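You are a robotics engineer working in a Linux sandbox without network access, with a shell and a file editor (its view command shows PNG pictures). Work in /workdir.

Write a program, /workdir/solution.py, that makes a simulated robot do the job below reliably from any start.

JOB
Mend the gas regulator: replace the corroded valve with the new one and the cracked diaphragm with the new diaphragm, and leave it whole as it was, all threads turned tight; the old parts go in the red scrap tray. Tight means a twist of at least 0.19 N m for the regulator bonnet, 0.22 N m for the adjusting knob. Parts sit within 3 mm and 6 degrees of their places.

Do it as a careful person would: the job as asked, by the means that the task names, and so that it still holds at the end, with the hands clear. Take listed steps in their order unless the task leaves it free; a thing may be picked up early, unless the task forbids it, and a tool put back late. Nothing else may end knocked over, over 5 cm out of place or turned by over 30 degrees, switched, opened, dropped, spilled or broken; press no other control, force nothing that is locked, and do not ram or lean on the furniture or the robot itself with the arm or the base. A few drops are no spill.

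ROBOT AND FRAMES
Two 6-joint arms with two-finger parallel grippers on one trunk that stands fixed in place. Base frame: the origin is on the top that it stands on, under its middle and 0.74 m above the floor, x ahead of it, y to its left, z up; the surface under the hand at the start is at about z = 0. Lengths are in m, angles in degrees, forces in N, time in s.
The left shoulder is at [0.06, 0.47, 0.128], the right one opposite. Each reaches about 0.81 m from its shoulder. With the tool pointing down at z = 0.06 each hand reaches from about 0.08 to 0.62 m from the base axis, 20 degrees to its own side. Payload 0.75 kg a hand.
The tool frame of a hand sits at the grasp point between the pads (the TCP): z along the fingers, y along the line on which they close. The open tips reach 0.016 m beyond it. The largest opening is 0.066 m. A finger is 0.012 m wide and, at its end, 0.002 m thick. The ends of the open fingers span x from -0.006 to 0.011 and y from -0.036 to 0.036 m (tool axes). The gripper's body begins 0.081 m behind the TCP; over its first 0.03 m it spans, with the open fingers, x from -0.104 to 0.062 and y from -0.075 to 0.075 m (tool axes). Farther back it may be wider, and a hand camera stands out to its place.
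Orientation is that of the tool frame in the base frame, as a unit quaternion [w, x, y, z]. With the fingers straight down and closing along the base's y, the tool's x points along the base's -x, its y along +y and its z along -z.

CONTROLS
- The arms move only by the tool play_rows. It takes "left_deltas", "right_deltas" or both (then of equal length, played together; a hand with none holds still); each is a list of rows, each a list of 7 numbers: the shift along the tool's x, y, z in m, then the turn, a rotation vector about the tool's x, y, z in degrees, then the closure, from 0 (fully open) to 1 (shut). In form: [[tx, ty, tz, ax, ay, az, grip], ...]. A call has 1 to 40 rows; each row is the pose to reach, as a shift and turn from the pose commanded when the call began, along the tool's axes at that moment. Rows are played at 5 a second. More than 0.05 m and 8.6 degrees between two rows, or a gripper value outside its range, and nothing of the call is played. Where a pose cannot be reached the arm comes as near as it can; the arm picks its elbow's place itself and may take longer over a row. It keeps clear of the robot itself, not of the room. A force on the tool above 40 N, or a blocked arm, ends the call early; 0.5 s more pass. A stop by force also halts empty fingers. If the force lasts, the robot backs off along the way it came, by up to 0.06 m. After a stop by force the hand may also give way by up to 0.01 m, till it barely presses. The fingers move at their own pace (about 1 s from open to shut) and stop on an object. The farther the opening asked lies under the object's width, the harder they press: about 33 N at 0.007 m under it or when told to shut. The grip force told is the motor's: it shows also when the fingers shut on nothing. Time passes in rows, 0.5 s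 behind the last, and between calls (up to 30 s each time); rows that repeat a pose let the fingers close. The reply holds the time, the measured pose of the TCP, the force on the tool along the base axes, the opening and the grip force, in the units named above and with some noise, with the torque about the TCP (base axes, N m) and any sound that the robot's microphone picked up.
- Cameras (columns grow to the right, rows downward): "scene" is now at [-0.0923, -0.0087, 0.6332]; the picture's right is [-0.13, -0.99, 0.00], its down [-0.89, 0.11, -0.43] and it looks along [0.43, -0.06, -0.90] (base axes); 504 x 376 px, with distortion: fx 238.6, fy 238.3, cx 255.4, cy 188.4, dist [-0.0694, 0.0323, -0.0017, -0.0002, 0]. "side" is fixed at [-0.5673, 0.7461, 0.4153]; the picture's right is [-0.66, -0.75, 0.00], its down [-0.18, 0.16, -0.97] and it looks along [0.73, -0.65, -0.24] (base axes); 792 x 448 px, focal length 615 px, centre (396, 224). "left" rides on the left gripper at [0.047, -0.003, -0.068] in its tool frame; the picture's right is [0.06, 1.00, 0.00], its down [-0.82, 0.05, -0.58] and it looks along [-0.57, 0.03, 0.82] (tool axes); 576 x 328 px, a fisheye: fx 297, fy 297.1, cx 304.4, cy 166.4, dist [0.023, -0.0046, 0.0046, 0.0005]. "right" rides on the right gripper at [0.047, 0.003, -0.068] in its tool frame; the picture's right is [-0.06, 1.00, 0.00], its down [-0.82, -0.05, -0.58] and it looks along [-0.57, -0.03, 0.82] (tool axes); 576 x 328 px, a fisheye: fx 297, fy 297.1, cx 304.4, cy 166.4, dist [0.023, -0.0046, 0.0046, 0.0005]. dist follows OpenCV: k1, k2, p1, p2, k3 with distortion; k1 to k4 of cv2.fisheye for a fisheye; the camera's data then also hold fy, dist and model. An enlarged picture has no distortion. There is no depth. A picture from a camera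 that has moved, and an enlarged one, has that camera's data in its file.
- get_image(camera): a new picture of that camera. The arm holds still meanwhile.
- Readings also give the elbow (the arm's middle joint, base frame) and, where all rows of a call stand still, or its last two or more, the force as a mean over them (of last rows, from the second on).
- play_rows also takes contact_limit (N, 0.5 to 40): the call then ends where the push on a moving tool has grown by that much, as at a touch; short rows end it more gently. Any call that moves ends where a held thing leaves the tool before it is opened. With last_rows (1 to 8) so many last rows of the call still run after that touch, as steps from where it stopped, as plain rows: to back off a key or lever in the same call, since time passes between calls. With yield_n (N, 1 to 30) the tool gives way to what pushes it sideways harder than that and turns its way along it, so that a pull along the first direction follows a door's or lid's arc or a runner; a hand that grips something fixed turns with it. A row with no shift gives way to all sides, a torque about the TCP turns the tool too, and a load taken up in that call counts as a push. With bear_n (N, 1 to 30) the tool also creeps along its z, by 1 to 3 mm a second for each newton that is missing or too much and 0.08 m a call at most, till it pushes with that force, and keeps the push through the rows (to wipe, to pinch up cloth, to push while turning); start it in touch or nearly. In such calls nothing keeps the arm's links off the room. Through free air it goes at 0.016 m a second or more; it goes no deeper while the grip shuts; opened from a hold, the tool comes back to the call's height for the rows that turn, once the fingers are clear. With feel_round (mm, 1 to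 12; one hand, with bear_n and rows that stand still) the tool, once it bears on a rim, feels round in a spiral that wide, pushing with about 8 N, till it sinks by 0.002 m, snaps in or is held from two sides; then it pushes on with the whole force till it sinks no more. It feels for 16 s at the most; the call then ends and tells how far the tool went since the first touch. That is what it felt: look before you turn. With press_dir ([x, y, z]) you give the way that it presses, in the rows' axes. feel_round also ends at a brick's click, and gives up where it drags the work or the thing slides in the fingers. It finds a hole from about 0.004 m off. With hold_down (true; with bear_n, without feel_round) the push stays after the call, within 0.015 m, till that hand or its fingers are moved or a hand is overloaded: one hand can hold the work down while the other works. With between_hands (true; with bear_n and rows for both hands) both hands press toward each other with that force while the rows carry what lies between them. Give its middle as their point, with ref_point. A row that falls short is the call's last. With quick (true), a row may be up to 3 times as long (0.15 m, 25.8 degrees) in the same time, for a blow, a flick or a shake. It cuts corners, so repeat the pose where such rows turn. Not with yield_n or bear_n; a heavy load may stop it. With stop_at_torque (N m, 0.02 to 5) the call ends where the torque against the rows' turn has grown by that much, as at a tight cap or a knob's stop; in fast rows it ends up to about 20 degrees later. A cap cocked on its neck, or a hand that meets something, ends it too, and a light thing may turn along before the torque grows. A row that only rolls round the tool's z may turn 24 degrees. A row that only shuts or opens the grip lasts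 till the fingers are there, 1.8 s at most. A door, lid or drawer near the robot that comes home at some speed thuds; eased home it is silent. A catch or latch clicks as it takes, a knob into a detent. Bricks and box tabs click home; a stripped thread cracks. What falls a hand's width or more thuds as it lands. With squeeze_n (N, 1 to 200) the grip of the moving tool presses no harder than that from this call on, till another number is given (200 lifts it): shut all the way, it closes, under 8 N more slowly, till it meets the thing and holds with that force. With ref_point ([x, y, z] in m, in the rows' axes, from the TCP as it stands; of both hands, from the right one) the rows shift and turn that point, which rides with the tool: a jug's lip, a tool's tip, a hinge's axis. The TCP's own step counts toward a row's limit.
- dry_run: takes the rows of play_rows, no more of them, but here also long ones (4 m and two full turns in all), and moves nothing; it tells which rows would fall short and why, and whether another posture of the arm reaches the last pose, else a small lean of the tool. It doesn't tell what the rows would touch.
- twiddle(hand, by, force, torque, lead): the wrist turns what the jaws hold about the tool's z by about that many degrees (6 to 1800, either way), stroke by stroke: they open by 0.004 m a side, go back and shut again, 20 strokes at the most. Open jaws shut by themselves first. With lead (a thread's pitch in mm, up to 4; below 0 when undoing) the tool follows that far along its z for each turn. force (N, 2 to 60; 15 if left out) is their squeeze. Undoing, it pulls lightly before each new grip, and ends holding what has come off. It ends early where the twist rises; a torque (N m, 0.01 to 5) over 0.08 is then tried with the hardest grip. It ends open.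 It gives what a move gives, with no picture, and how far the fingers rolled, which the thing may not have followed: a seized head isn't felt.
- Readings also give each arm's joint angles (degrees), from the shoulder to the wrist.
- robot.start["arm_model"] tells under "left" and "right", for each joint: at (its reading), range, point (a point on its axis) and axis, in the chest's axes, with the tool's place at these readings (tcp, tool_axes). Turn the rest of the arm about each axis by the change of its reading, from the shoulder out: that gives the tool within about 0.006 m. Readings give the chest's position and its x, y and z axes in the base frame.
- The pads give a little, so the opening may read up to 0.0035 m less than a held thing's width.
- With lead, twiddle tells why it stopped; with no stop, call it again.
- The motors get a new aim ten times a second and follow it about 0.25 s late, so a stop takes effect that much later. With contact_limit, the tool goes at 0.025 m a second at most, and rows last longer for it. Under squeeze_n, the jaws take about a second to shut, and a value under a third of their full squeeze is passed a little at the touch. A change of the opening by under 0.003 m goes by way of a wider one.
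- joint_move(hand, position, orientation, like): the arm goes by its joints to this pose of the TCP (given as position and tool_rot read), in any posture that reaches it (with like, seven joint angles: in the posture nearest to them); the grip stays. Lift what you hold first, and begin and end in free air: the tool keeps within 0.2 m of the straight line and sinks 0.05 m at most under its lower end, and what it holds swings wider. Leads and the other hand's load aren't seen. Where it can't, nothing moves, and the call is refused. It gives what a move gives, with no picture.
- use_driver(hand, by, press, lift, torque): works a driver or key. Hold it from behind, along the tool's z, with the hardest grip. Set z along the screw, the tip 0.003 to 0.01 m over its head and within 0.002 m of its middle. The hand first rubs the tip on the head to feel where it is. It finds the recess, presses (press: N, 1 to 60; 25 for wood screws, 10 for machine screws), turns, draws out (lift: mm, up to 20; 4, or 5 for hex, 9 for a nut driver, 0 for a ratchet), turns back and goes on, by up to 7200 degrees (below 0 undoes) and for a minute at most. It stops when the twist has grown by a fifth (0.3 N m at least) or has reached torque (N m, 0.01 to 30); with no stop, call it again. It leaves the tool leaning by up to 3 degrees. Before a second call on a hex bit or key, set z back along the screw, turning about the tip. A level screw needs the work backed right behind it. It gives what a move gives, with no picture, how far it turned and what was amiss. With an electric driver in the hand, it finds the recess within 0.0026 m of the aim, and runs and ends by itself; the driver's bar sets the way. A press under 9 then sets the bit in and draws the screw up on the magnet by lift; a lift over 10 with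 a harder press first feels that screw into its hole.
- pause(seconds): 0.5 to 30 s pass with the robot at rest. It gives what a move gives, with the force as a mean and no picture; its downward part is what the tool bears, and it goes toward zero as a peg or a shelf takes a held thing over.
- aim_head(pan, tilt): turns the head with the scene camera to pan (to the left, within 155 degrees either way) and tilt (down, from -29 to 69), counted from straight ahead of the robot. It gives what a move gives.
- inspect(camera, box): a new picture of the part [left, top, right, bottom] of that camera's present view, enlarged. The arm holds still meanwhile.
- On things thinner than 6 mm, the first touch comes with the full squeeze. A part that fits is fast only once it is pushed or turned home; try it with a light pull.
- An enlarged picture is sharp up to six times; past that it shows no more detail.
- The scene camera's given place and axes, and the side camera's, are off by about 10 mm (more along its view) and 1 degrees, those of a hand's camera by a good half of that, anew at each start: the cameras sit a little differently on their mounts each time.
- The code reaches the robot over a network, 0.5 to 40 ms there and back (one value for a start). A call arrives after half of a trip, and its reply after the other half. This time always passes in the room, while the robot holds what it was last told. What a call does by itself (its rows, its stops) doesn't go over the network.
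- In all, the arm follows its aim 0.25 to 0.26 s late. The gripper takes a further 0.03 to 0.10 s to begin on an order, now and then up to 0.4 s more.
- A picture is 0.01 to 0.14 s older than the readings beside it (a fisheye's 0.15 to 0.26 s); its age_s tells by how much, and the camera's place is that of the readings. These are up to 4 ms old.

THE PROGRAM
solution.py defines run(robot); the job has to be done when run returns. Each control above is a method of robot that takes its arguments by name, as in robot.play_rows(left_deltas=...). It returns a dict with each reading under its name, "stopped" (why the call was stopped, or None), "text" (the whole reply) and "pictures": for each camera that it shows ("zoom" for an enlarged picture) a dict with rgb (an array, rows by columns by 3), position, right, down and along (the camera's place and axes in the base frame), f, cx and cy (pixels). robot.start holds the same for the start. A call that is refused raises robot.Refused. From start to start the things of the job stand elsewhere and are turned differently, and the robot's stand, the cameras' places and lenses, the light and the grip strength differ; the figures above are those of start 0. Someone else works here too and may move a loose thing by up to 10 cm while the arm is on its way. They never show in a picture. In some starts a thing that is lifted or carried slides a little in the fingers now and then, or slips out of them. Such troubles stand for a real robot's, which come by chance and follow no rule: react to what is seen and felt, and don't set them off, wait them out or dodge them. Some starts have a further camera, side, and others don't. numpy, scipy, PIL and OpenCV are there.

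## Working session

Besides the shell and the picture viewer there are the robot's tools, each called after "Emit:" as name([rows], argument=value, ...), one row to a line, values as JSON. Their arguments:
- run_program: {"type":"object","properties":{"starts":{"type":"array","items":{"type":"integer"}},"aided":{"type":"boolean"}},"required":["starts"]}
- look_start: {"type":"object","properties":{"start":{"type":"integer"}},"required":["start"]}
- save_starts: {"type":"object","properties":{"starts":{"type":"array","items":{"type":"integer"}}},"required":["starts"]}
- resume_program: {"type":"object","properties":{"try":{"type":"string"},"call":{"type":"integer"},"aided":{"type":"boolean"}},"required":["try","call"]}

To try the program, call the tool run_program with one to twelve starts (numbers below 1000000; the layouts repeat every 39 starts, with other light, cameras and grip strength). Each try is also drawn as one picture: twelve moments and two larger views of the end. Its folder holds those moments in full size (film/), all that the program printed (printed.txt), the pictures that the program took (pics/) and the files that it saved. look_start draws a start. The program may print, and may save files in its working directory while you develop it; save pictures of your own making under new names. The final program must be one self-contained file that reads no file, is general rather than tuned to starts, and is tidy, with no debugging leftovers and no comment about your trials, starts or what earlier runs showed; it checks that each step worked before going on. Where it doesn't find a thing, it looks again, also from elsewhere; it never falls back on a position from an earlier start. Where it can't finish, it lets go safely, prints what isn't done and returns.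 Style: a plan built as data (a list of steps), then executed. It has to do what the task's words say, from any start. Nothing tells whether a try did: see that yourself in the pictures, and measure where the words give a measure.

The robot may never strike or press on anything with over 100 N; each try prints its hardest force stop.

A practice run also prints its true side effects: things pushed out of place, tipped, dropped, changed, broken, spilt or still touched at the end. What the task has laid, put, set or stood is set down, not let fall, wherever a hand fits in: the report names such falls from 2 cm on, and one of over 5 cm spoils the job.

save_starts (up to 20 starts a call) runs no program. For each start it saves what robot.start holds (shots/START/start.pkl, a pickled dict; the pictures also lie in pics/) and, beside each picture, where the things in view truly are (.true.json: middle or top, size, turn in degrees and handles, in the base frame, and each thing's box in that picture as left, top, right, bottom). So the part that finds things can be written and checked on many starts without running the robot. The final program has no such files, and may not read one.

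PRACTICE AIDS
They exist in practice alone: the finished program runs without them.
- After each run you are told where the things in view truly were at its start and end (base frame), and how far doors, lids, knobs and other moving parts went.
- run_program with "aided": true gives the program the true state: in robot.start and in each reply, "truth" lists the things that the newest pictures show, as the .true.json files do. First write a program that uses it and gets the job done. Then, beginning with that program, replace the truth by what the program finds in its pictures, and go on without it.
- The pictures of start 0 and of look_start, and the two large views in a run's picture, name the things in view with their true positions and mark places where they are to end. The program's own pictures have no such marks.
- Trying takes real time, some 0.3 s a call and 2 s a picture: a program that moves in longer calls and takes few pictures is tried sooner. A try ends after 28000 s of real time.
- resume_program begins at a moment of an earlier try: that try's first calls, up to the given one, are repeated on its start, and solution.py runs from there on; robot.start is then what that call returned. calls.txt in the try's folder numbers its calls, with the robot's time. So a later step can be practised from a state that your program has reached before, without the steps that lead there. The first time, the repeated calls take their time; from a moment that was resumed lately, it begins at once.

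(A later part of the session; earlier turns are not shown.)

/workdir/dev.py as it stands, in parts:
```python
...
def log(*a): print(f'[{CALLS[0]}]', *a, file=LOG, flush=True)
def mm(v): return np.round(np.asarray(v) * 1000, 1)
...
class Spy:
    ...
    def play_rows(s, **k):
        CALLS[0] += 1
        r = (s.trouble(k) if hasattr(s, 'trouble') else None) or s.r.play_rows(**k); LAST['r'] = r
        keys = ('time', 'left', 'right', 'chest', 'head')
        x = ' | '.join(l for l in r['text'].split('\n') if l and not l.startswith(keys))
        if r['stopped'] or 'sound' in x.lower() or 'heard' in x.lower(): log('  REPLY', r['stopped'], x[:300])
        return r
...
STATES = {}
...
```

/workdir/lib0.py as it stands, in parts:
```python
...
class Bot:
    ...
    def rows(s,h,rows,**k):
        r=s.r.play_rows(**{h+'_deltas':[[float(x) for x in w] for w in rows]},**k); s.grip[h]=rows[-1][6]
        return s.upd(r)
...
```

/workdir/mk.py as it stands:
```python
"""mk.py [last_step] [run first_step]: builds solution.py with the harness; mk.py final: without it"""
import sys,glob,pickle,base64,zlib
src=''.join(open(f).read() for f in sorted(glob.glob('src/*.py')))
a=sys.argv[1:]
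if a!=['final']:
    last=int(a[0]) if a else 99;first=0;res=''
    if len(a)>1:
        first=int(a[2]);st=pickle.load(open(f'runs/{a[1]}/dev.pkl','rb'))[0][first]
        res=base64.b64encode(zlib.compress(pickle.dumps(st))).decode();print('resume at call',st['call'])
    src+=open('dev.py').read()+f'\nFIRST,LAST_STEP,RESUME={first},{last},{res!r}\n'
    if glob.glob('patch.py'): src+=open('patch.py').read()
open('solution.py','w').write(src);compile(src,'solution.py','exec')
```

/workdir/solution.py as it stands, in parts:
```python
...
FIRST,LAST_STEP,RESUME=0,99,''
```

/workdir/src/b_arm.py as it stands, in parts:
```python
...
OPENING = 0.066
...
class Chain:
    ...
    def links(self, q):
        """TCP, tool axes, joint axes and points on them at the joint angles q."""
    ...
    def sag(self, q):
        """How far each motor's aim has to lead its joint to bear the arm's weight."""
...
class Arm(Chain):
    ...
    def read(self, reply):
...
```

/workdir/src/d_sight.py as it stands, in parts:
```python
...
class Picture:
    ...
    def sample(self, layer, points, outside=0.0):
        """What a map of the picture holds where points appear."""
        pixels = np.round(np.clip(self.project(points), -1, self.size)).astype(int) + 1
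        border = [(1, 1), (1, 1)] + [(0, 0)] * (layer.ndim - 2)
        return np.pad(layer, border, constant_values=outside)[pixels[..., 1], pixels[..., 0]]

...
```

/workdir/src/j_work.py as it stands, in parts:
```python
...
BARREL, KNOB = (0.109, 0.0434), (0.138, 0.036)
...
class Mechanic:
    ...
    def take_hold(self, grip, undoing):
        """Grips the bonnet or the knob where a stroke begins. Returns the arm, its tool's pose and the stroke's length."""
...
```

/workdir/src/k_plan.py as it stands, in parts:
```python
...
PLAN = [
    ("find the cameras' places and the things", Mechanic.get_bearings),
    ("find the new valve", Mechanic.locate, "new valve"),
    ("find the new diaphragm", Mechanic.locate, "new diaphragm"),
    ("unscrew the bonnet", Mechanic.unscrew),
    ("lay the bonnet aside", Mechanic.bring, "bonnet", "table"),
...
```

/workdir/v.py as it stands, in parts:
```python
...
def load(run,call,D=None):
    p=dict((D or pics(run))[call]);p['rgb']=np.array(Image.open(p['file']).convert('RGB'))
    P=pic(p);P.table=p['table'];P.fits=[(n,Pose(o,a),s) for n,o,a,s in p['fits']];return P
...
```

```bash
cd /workdir && cat src/j_work.py
```

```text
# ---------------------------------------------------------------- the work

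# Poses of the right tool as x, y, z, yaw and lean; the left one mirrors them.
HOME = (0.33, -0.42, 0.25, 10, 0)
SURVEY = [(0.22, -0.22, 0.24, 60, 0), (0.30, -0.28, 0.22, 150, -15), (0.30, -0.10, 0.22, 170, 10), (0.24, -0.02, 0.22, 95, 25),
          (0.30, -0.12, 0.22, 100, -20), (0.32, -0.25, 0.20, 125, 25), (0.20, -0.08, 0.22, 20, 15), (0.22, -0.16, 0.22, -30, -15),
          (0.25, -0.20, 0.22, -70, 15), (0.24, -0.06, 0.22, 60, -5)]
PITCH, THREAD_TURNS = 1.5 * MM, 3.3
BARREL, KNOB = (0.109, 0.0434), (0.138, 0.036)


def posture(arm, x, y, z, yaw, lean):
    return arm.solve(Pose([x, y * arm.side, z], pointing(yaw * arm.side, lean)))


class Mechanic:
    def __init__(self, robot):
        self.arms = right, left = Arm(robot, "right"), Arm(robot, "left")
        right.other, left.other = left, right
        self.eyes, self.bench = Eyes(robot), Bench()
        self.planner = Planner(self.bench, self.arms)
        self.bonnet = self.bench.parts["bonnet"]
        self.load, self.busy = None, None

    # ------------------------------------------------------------ getting about

    def travel(self, arm, goal, width=None):
        """Brings an arm to a posture, the other one having gone home."""
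        if goal is None:
            raise Mishap(f"the {arm.hand} arm does not reach that far")
        if self.busy is arm.other:
            self.go_home()
        self.busy = arm
        if width is not None and abs(arm.width - width) > 2 * MM:
            arm.open_to(width)
        arm.follow(self.planner.route(arm, goal, self.load))

    def go_home(self):
        if self.busy:
            self.travel(self.busy, posture(self.busy, *HOME))
            self.busy = None

    # ------------------------------------------------------------ looking

    def calibrate(self):
        """Lets all cameras look at the table from many sides, and so finds where they and the hands truly are."""
        for arm in self.arms:
            arm.open_to(OPENING)
            arm.follow(arm.arc(arm.q, posture(arm, *HOME)))
        views = [(picture, None, None) for picture in self.eyes.tiles()]
        self.eyes.learn_table(None, [view[0] for view in views])
        fingertips = []
        for arm in self.arms:
            pictures = []
            for place in SURVEY:
                arm.follow(arm.arc(arm.q, posture(arm, *place)))
                pictures.append(self.eyes.take(arm, WIDE_BOX))
                views.append((pictures[-1], arm, arm.q))
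            arm.follow(arm.arc(arm.q, posture(arm, *HOME)))
            self.eyes.learn_table(arm, pictures)
            fingertips.append((arm, find_fingertips(pictures, arm)))
        correction, marks = calibrate(self.arms, views, [pair for pair in fingertips if pair[1] is not None])
        self.eyes.scene = self.eyes.scene.carry(correction)
        if np.median(marks) < 40:
            raise Failed("the cameras do not agree on the table")

    def survey(self):
        """Finds the large things with the scene camera."""
        self.go_home()
        whole = self.eyes.glance(None, np.array([0.3, 0.0, 0.0]), 1.0)
        for fixture in self.bench.fixtures:
            near = spot_fixture(fixture, whole).pose
            picture = self.eyes.glance(None, near.origin, 3.2 * MM * max(fixture.half_sides))
            yaws = (-4, 0, 4, 176, 180, 184) if fixture is self.bench.regulator else (-4, 0, 4)
            fit = fit_fixture(fixture, picture, near, 0.02, yaws)
            if fit.score < 0.25:
                raise Mishap(f"the {fixture.name} is not in sight")
            self.bench.move(fixture, fit.pose)

    def look(self, arm, point, size):
        """A picture from a hand. Near the regulator it measures that anew."""
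        regulator = self.bench.regulator
        near = norm((point - regulator.pose.origin)[:2]) < 0.03
        if near:
            rim = regulator.pose.out(0.06 * UP)
            point, size = (point + rim) / 2, max(size, 0.11) + norm(point - rim) / 2
        picture = self.eyes.glance(arm, point, size)
        if near:
            held = [(self.load.part.shape, self.load.seen)] if self.load else []
            fit = fit_fixture(regulator, picture, regulator.pose, 0.006, others=self.bench.solids(regulator, point) + held)
            if fit.score < 0.22:
                raise Moved("the regulator is not where it was")
            if fit.score > RECOGNISED:
                self.bench.move(regulator, fit.pose)
        return picture

    def identify(self, part, picture, poses, radius):
        others = self.bench.solids(part, poses[0].origin)
        return recognise(part, picture, poses, radius, others)

    def look_at(self, arm, part):
        """Measures a part that is expected before a hand. If it is not there, it counts as lost."""
        picture = self.look(arm, part.centre, 0.07 + 0.8 * part.shape.height)
        fit = self.identify(part, picture, [part.pose], 0.012)
        if fit.score < 1.15 * RECOGNISED:
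            poses = resting_poses(part, part.centre, part.floor(part.pose))
            fit = max(fit, self.identify(part, picture, poses, 0.025), key=lambda fit: fit.score)
        part.pose = fit.pose if fit.score > RECOGNISED else None
        if part.pose is None:
            raise Mishap(f"the {part.name} is not where it was")

    def look_at_load(self):
        """Measures how the part sits in the fingers."""
        load, part, tool = self.load, self.load.part, self.load.arm.tool
        picture = self.look(load.arm, load.seen.out(part.shape.middle), 0.07 + 0.8 * part.shape.height)
        for swings, slides in (([0], [0]), (range(-45, 46, 9), [-4, 0, 4, 8])):
            poses = [load.seen.turned(turn(degrees * tool.axes[:, 1]), tool.out(PAD)).shifted(slide * MM * tool.axis)
                     for degrees in swings for slide in slides]
            fit = recognise(part, picture, poses, 0.008, self.bench.solids(part, tool.origin), tool)
            if fit.score > 1.15 * RECOGNISED:
                break
        if fit.score < 0.8 * RECOGNISED:
            raise Mishap(f"the {part.name} is not clearly seen in the hand")
        load.pose = tool.relate(fit.pose)

    def overviews(self):
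        """Sets of pictures in which to seek a part, ever more thorough, and how many places in each deserve a close look."""
        for budget in (1, 4):
            if self.busy:
                yield [self.eyes.take(self.busy, WIDE_BOX)], 1
            self.survey()
            yield self.eyes.tiles(), budget
        for arm in self.arms:
            pictures = []
            for place in SURVEY:
                self.travel(arm, posture(arm, *place), OPENING)
                pictures.append(self.eyes.take(arm, WIDE_BOX))
            yield pictures, 5

    def find(self, part):
        """Seeks patches of a part's colour and takes a close look at the best of them."""
        for pictures, budget in self.overviews():
            spots = sorted((spot for picture in pictures for spot in spot_part(part, picture, self.bench)), key=lambda s: -s[0])
            examined = []
            for clearness, spot, floor in spots:
                if len(examined) == budget or clearness < (0.15 if len(pictures) == 1 else 0):
                    break
                if all(norm(spot - other) > 0.025 for other in examined):
                    examined.append(spot)
                    if self.examine(part, spot, floor):
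                        return
        raise Failed(f"the {part.name} is nowhere to be seen")

    def examine(self, part, spot, floor):
        """Looks for a part at a spot, and once more from another side if it is only glimpsed."""
        part.pose = None
        for _ in range(2):
            try:
                arm, pose = self.planner.viewpoint(spot, 0.15 + part.shape.height)
                self.travel(arm, arm.solve(pose), OPENING)
            except Mishap:
                return False
            picture = self.look(arm, spot, 0.09 + 0.8 * part.shape.height)
            fit = self.identify(part, picture, resting_poses(part, spot, floor), 0.03)
            if fit.score < GLIMPSED:
                return False
            spot, floor = fit.pose.out(part.shape.middle), part.floor(fit.pose)
            if fit.score > (1.15 * RECOGNISED if floor < 0.02 or self.bench.in_cup(spot) else CLEAR):
                part.pose = fit.pose
                return True
            self.planner.shunned.append(arm.tool)
        return False

    # ------------------------------------------------------------ handling parts

    def pick(self, part, goal):
        arm, pose, rise = self.planner.grasp(part, goal)
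        planned, (point, width, _) = part.pose, part.pinch
        self.travel(arm, arm.solve(pose.shifted(rise * UP)), width + FINGER_PLAY)
        self.look_at(arm, part)
        if norm(part.pinch[0] - point) > 0.006 or angle(part.pose.axis, planned.axis) > 8:
            return
        pose = pose.shifted(part.pinch[0] - point)
        if not arm.creep(pose, 1.2 * MM, 8 * MM):
            raise Mishap(f"something is in the way to the {part.name}")
        arm.open_to(0)
        if not -0.006 < arm.width - width < 0.004:
            raise Mishap(f"the fingers have missed the {part.name}")
        if not self.lift(arm, part, rise):
            raise Mishap(f"the {part.name} does not come free")

    def lift(self, arm, part, rise):
        """Lifts the part in the fingers straight up, and tells whether it came. If not, it is lowered again."""
        low, lying = arm.tool, part.pose
        self.load, part.pose = Load(arm, part, low.relate(lying), arm.width), None
        if not arm.creep(low.shifted(rise * UP), 1.2 * MM, 6 * MM):
            arm.creep(low, 1 * MM)
            self.load, part.pose = None, lying
            return False
        self.look_at_load()
        return True

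    def put(self, goal):
        """Sets the load down at its goal or, where this grip cannot, upright and handy on the table."""
        load, arm, part = self.load, self.load.arm, self.load.part
        cost, way = self.planner.set_down(load, goal)
        if goal != "table" and cost > DETOUR_COST:
            goal, (cost, way) = "table", self.planner.set_down(load, "table", goal)
        if way is None:
            raise Failed(f"there is no room to set the {part.name} down")
        pose, rise, place, yaw, tilt = way
        self.travel(arm, arm.solve(pose.shifted(rise * UP)))
        if goal == "tray":
            self.check_tray(arm)
        for _ in range(5):
            self.look_at_load()
            if goal == "seat":
                place = self.bench.places(part, goal)[0][1]
            pose = load.setting(place, yaw, tilt)
            miss = arm.tool.origin - pose.origin
            if goal == "seat" and miss[2] > 0.035:
                arm.creep(pose.shifted(0.019 * UP), 1 * MM, 6 * MM)
            elif angle(pose.axis, arm.tool.axis) > 4:
                arm.move(pose.shifted(miss[2] * UP))
            else:
                break
        if goal == "seat":
            arm.creep(pose.shifted(-0.5 * MM * UP))
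            self.look_at_load()
            if not self.bench.seated(part, load.seen, 1.5):
                arm.creep(arm.tool.shifted((rise - load.seen.origin[2] + place[2]) * UP), 1 * MM)
                raise Mishap(f"the {part.name} does not go into its seat")
        elif not arm.creep(pose.shifted(-0.5 * MM * UP), 2 * MM, 8 * MM) and arm.tool.origin[2] > pose.origin[2] + 0.005:
            raise Mishap(f"something lies where the {part.name} should go")
        self.release()
        self.look_at(arm, part)

    def check_tray(self, arm):
        tray = self.bench.tray
        picture = self.eyes.glance(arm, tray.pose.origin, 0.3)
        held = [(self.load.part.shape, self.load.seen)] if self.load else []
        fit = fit_fixture(tray, picture, tray.pose, 0.01, others=held)
        if fit.score < 0.22 or norm(fit.pose.origin - tray.pose.origin) > 0.008:
            raise Moved("the tray is not where it was")

    def release(self):
        """Opens the fingers and lifts them clear of the part."""
        load, arm, part = self.load, self.load.arm, self.load.part
        part.pose, self.load = load.seen, None
        arm.open_to(load.width + FINGER_PLAY + 2 * MM)
        top = part.pose.out(part.shape.rims)[:, 2].max()
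        arm.follow(arm.arc(arm.q, arm.raised(arm.q, arm.tool.origin[2] + top + 0.014 - arm.tool.out(PAD)[2]), 0.008))

    def recover(self, mishap):
        """After a mishap: sees whether the hand still has its load, and frees an empty one."""
        print(f"{mishap}; trying again")
        arm = self.busy
        if arm is None:
            return
        self.planner.shunned.append(arm.tool)
        if self.load:
            arm.open_to(0)
            if arm.width < self.load.width - 0.006:
                self.load = None
        if self.load is None:
            arm.open_to(max(arm.width + FINGER_PLAY, 0.03) if arm.closure > 0.9 else arm.width)
        if self.planner.room(arm, [arm.q], arm.width, self.load)[0] < 0.005:
            arm.follow(arm.arc(arm.q, arm.raised(arm.q, arm.tool.origin[2] + 0.025), 0.006))
        if isinstance(mishap, Moved):
            self.survey()

    def persist(self, advance, tries, what):
        """Repeats a move toward a goal, whatever comes between, until it reports the goal reached."""
        mishap = None
        for _ in range(tries):
            try:
                if mishap:
                    mishap, last = None, mishap
                    self.recover(last)
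                if advance():
                    self.planner.shunned.clear()
                    return
            except Mishap as trouble:
                mishap = trouble
        raise Failed(what)

    # ------------------------------------------------------------ the steps of the plan

    def get_bearings(self):
        self.calibrate()
        self.persist(lambda: self.survey() or True, 3, "the regulator, the tray, the board and the leaflet are not all in sight")
        for part in self.bench.parts.values():
            if not part.name.startswith("new"):
                part.pose = self.bench.seat(part)

    def locate(self, name):
        part = self.bench.parts[name]
        self.persist(lambda: self.find(part) or True, 3, f"the {name} is not found")

    def bring(self, name, goal):
        part = self.bench.parts[name]

        def advance():
            if self.load:
                self.put(goal)
            elif part.pose is None:
                self.find(part)
            elif not self.bench.lies(part, goal):
                self.pick(part, goal)
            return part.pose is not None and self.bench.lies(part, goal)

        self.persist(advance, 30, f"the {name} cannot be brought to the {goal}")

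    def confirm(self, name, goal):
        """Looks whether a part still lies where it was brought, and brings it there again if not."""
        part = self.bench.parts[name]
        self.examine(part, part.centre, part.floor(part.pose))
        self.bring(name, goal)

    def rise(self):
        """How far the bonnet stands over its seat."""
        return self.bonnet.pose.origin[2] - self.bench.seat(self.bonnet).origin[2]

    def take_hold(self, grip, undoing):
        """Grips the bonnet or the knob where a stroke begins. Returns the arm, its tool's pose and the stroke's length."""
        bonnet, (height, width) = self.bonnet, grip
        self.bring("bonnet", "seat")
        arm, pose, span = self.planner.stroke(height + self.rise(), width + FINGER_PLAY)
        pose = spun(pose, -span) if undoing else pose
        if arm is self.busy and norm(arm.tool.out(TIP * UP) - pose.out(TIP * UP)) < 0.006:
            arm.follow([arm.solve(spun(pose, a)) for a in self.way_back(arm, pose, span, undoing)])
        else:
            self.travel(arm, arm.solve(pose.shifted((CLEAR_OF_BONNET - pose.out(TIP * UP)[2]) * UP)), width + FINGER_PLAY)
            before = self.bench.regulator.pose.origin
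            self.look_at(arm, bonnet)
            pose = pose.shifted(at(self.bench.regulator.pose.origin - before, 0))
        arm.creep(pose, 1 * MM, 8 * MM)
        arm.open_to(0)
        if abs(arm.width - width) > 0.006:
            raise Mishap("the fingers have missed the bonnet")
        return arm, arm.tool, span

    @staticmethod
    def way_back(arm, pose, span, undoing):
        angles = np.linspace(0, span if undoing else -span, 2 + int(span / 8))
        return angles[np.argmin([norm(turn_of(spun(pose, a).axes @ arm.tool.axes.T)) for a in angles])::-1]

    def unscrew(self):
        """Turns the bonnet off its thread by its barrel and lifts it off; the knob stays in it."""
        bonnet, turned = self.bonnet, 0.0

        def advance():
            nonlocal turned
            if turned > 360 * THREAD_TURNS and (self.load or bonnet.pose is None):
                return True
            arm, pose, span = self.take_hold(BARREL, True)
            left = max(360 * THREAD_TURNS - turned, 0)
            angles = np.arange(0, min(span, left + 90), 7.5)
            arm.follow([arm.solve(spun(pose, a).shifted(min(a, left) / 360 * PITCH * UP)) for a in angles], free=False)
            turned += angles[-1]
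            bonnet.pose = self.bench.seat(bonnet).shifted(min(turned / 360 * PITCH, bonnet.thread * MM) * UP)
            if turned > 360 * THREAD_TURNS and self.lift(arm, bonnet, CLEAR_OF_BONNET - arm.tool.out(TIP * UP)[2]):
                return True
            arm.open_to(BARREL[1] + FINGER_PLAY)
            return False

        self.persist(advance, 60, "the bonnet does not come off its thread")

    def tighten(self, name, torque):
        """Turns the bonnet or the knob in until it resists with a torque, and sees that the bonnet has come right down."""
        bonnet, grip = self.bonnet, {"bonnet": BARREL, "knob": KNOB}[name]

        def advance():
            arm, pose, span = self.take_hold(grip, False)
            turned, rise = 0.0, self.rise()
            while turned < span and (turned == 0 or arm.torque[2] < torque):
                if arm.torque[2] > 0.22:
                    steps = [0.8]
                else:
                    steps = [7, 14, 21] if rise > 1 * MM and name == "bonnet" else [np.clip(turned / 3, 0.6, 5)]
                angles = np.minimum(turned + np.array(steps), span)
                arm.follow([arm.solve(spun(pose, -a).shifted(-(2 * MM + a / 360 * PITCH) * UP)) for a in angles], 0, free=False)
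                turned, rise = angles[-1], rise - (angles[-1] - turned) / 360 * PITCH
            tight = arm.torque[2] >= torque
            bonnet.pose = self.bench.seat(bonnet).shifted(max(rise, 0) * UP)
            arm.open_to(grip[1] + FINGER_PLAY)
            if tight:
                arm.move(arm.tool.shifted((CLEAR_OF_BONNET - arm.tool.out(TIP * UP)[2]) * UP))
                self.look_at(arm, bonnet)
                if self.rise() > 1.6 * MM:
                    self.unscrew()
                    raise Mishap("the bonnet has jammed on its thread")
            return tight

        self.persist(advance, 60, f"the {name} does not get tight")

    def clear_hands(self):
        """Sets down whatever is still held and takes the arms out of the way."""
        self.persist(lambda: self.put("table") if self.load else self.go_home() or True, 6, "the hands cannot be taken away")
```

```bash
cd /workdir
ls runs | tail -20; python3 - <<'E'
import pickle,numpy as np,glob
np.set_printoptions(precision=2,suppress=True,linewidth=200)
D=[]
for f in sorted(glob.glob('runs/021_*/dev.pkl')):
    S=pickle.load(open(f,'rb'))[0]
    for k,s in S.items():
        for a in s['arms']: D.append(np.degrees(a['drift']))
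D=np.array(D);print(D.std(0),np.abs(D).max(0),D.mean(0))
E
cat lg; head -5 runs/021_start1/calls.txt
```

```text
017_start4
017_start7
017_start9
018_start0
019_start1
019_start15
019_start4
020_start0
021_start1
021_start10
021_start13
021_start15
021_start18
021_start19
021_start2
021_start3
021_start4
021_start5
021_start7
021_start9
[0.25 0.2  0.25 0.2  0.23 0.27] [0.85 0.83 1.04 0.48 0.78 0.78] [-0.14 -0.16 -0.11  0.13  0.06 -0.13]
#!/bin/bash
# lg RUN a b [cols]
awk -F'[][]' -v a=$2 -v b=$3 '$2>=a && $2<=b' runs/$1/log.txt | cut -c1-${4:-150}
1 1.1 s play_rows
2 4.9 s play_rows
3 6.0 s play_rows
4 9.2 s play_rows
5 9.2 s inspect
```

```bash
cd /workdir && cat > patch.py <<'E'

def _exp(m):
    arm, pose, span = m.take_hold(BARREL, True)
    r = arm.robot.r; key = arm.hand + '_deltas'
    def show(t, rep):
        arm.read(rep); print(t, rep['stopped'], mm(arm.links(arm.q)[0]), 'believed aim', mm(arm.links(arm.aim)[0]), 'w', arm.width, 'F', arm.force)
    show('rest', r.play_rows(**{key: [[0,0,0,0,0,0,1]]*2}, squeeze_n=2))
    show('rest', r.play_rows(**{key: [[0,0,0,0,0,0,1]]*6}))
    before = arm.links(arm.aim)[:2]
    rep = r.play_rows(**{key: [[0,0,-0.008*k,0,0,0,1] for k in range(1,13)]})
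    show('pull', rep); print(rep['text'])
    q0 = arm.q
    show('rest', r.play_rows(**{key: [[0,0,0,0,0,0,1]]*4}, squeeze_n=200))
    show('up', r.play_rows(**{key: [[0,0,-0.01*k,0,0,0,1] for k in (1,2,3,3,3,3)]}))
    show('down', r.play_rows(**{key: [[0,0,0.01*k,0,0,0,1] for k in (1,2,3,3,3,3)]}))
    print('sag', np.degrees(arm.sag(q0)), 'sag mm', mm(arm.links(q0+arm.sag(q0))[0]-arm.links(q0)[0]))
PLAN[1:] = [('exp', _exp)]
E
python3 mk.py 99 021_start1 1
```

```text
resume at call 57
```

Emit:
resume_program(try="021_start1", call=57, aided=true)

```text
start 1: the program ran to its end; ended at 143 s after 20 calls; force stops 0; side effects: regulator knob is still touched; picture: runs/022_start1/film.png
truly, at the start (base frame, m): regulator body middle [0.249, 0.001, 0.036], turned -94.0 degrees; new valve middle [0.275, 0.214, 0.02], turned 150.0 degrees; new diaphragm middle [0.255, 0.281, 0.019], turned -62.0 degrees; regulator bonnet middle [0.242, 0.002, 0.093], turned -94.0 degrees; adjusting knob middle [0.242, 0.002, 0.133], turned -94.0 degrees; scrap tray top [0.257, -0.26, 0.004], turned -120.0 degrees; service board middle [0.265, 0.27, 0.005], turned -89.0 degrees; regulator leaflet middle [0.544, -0.012, 0.133], turned -88.0 degrees; red scrap tray middle [0.257, -0.26, 0.014], turned -120.0 degrees; red towel middle [0.277, 0.57, 0.02], its own corners [[0.238, 0.565, 0.001], [0.199, 0.5, 0.022], [0.226, 0.526, 0.032], [0.307, 0.693, 0.001]], 25% lying open
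truly, at the end (base frame, m): regulator body middle [0.246, 0.008, 0.036], turned -94.0 degrees; new valve middle [0.275, 0.214, 0.02], turned 150.0 degrees; new diaphragm middle [0.255, 0.281, 0.019], turned -62.0 degrees; regulator bonnet middle [0.238, 0.008, 0.093], turned -94.0 degrees; adjusting knob middle [0.238, 0.008, 0.133], turned -94.0 degrees; scrap tray top [0.257, -0.26, 0.004], turned -120.0 degrees; service board middle [0.265, 0.27, 0.005], turned -89.0 degrees; red scrap tray middle [0.257, -0.26, 0.014], turned -120.0 degrees; regulator leaflet middle [0.544, -0.012, 0.133], turned -88.0 degrees
rest None [239.1  -3.6 123.8] believed aim [241.   -4.2 136.1] w 0.0436 F [-1.4  2.5  0.3]
rest None [239.1  -3.6 123.8] believed aim [241.   -4.2 136.1] w 0.0436 F [-1.2  1.6  0.2]
pull stopped in row 6 (left hand): the held thing left the tool; the commanded pose is now the measured one [237.9  -2.9 147.1] believed aim [241.   -4.2 136.1] w 0.0354 F [ 0.2 -2.8  0.9]
time: 138.4
left_position: [0.2379, -0.0029, 0.1471]
left_tool_rot: [-0.007, 0.911, -0.411, 0.007]
left_contact_force: [0.2, -2.8, 0.9]
left_ft_torque: [0.06, 0.01, -0.03]
left_width: 0.0354
left_gripper_force: 0.0
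left_joint angles: [69.8, 31.0, 0.0, 60.5, -1.2, 88.5, -158.7]
left_elbow: [0.131, 0.2772, 0.3549]
right_position: [0.3288, -0.4213, 0.2518]
right_tool_rot: [0.0, -0.088, 0.996, -0.002]
right_contact_force: [0.2, -0.6, -0.2]
right_ft_torque: [0.0, 0.01, 0.0]
right_width: 0.066
right_gripper_force: 0.1
right_joint angles: [10.4, -16.1, 0.0, 102.5, -0.2, 93.6, 0.2]
right_elbow: [0.0339, -0.4752, 0.4333]
left joints allow a turn about the tool's z of: [10.0, -330.0]
chest position: [-0.0001, 0.0003, 0.1279]
chest axes: [[1.0, 0.0, 0.0], [0.0, 1.0, 0.0], [0.0, 0.0, 1.0]]
head pan, tilt: [-5.9, 68.8]
stopped in row 6 (left hand): the held thing left the tool; the commanded pose is now the measured one
rest None [238.   -2.8 146.7] believed aim [241.   -4.2 136.1] w 0.0332 F [ 2.4 -3.4  4.6]
up None [235.3   3.3 146.8] believed aim [241.   -4.2 136.1] w 0.0332 F [ -4.1  10.3 -26.2]
down None [235.2   3.4 146.7] believed aim [241.   -4.2 136.1] w 0.0332 F [-2.1  3.2  8.1]
sag [ 0.   -1.34 -0.55 -0.01  0.   -0.  ] sag mm [ 0.5 -1.2 14.7]
```

```bash
cd /workdir
cat > faults.py <<'E'

import random
RNG = random.Random(); FAULTS = {}; MECH = []; COUNT = {}
_init2 = Mechanic.__init__
def _m2(self, robot):
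    _init2(self, robot); MECH.append(self)
    RNG.seed(int(abs(robot.start['right_position'][0]) * 1e4) + int(abs(robot.start['left_position'][1]) * 1e4) * 7 + SALT)
    if not RESUME:
        for k in RNG.sample(range(4, 16), NFAULT): FAULTS[k] = RNG.choice(['lift', 'carry', 'carry']), RNG.random()
    log('FAULTS', FAULTS)
Mechanic.__init__ = _m2
def _trouble(s, k):
    m = MECH[0]; step = max(STATES)
    if step not in FAULTS or not m.load: return None
    key = m.load.arm.hand + '_deltas'; rows = k.get(key); kind, frac = FAULTS[step]
    if not rows or rows[-1][6] < 0.99: return None
    if kind == 'lift' and step != 4:
        COUNT[step] = COUNT.get(step, 0) + 1
        if COUNT[step] < 2 + int(frac * 3): return None
        j = 0
    elif len(rows) < 8: return None
    else: j = int(frac * (len(rows) - 4))
    del FAULTS[step]
    c = max(1 - (m.load.width + 0.007) / OPENING, 0)
    s.r.play_rows(**{key: rows[:j + 1] + [r[:6] + [c] for r in rows[j + 1:j + 3]]})
    r = s.r.play_rows(**{key: [[0, 0, 0, 0, 0, 0, 1.0]]})
    log('  INJECT', kind, m.load.part.name, 'row', j, 'of', len(rows))
    return dict(r, stopped='the held thing left the tool (injected)')
Spy.trouble = _trouble
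SALT, NFAULT = 0, 3
E
cp faults.py patch.py; python3 mk.py
```

```text
(no output)
```

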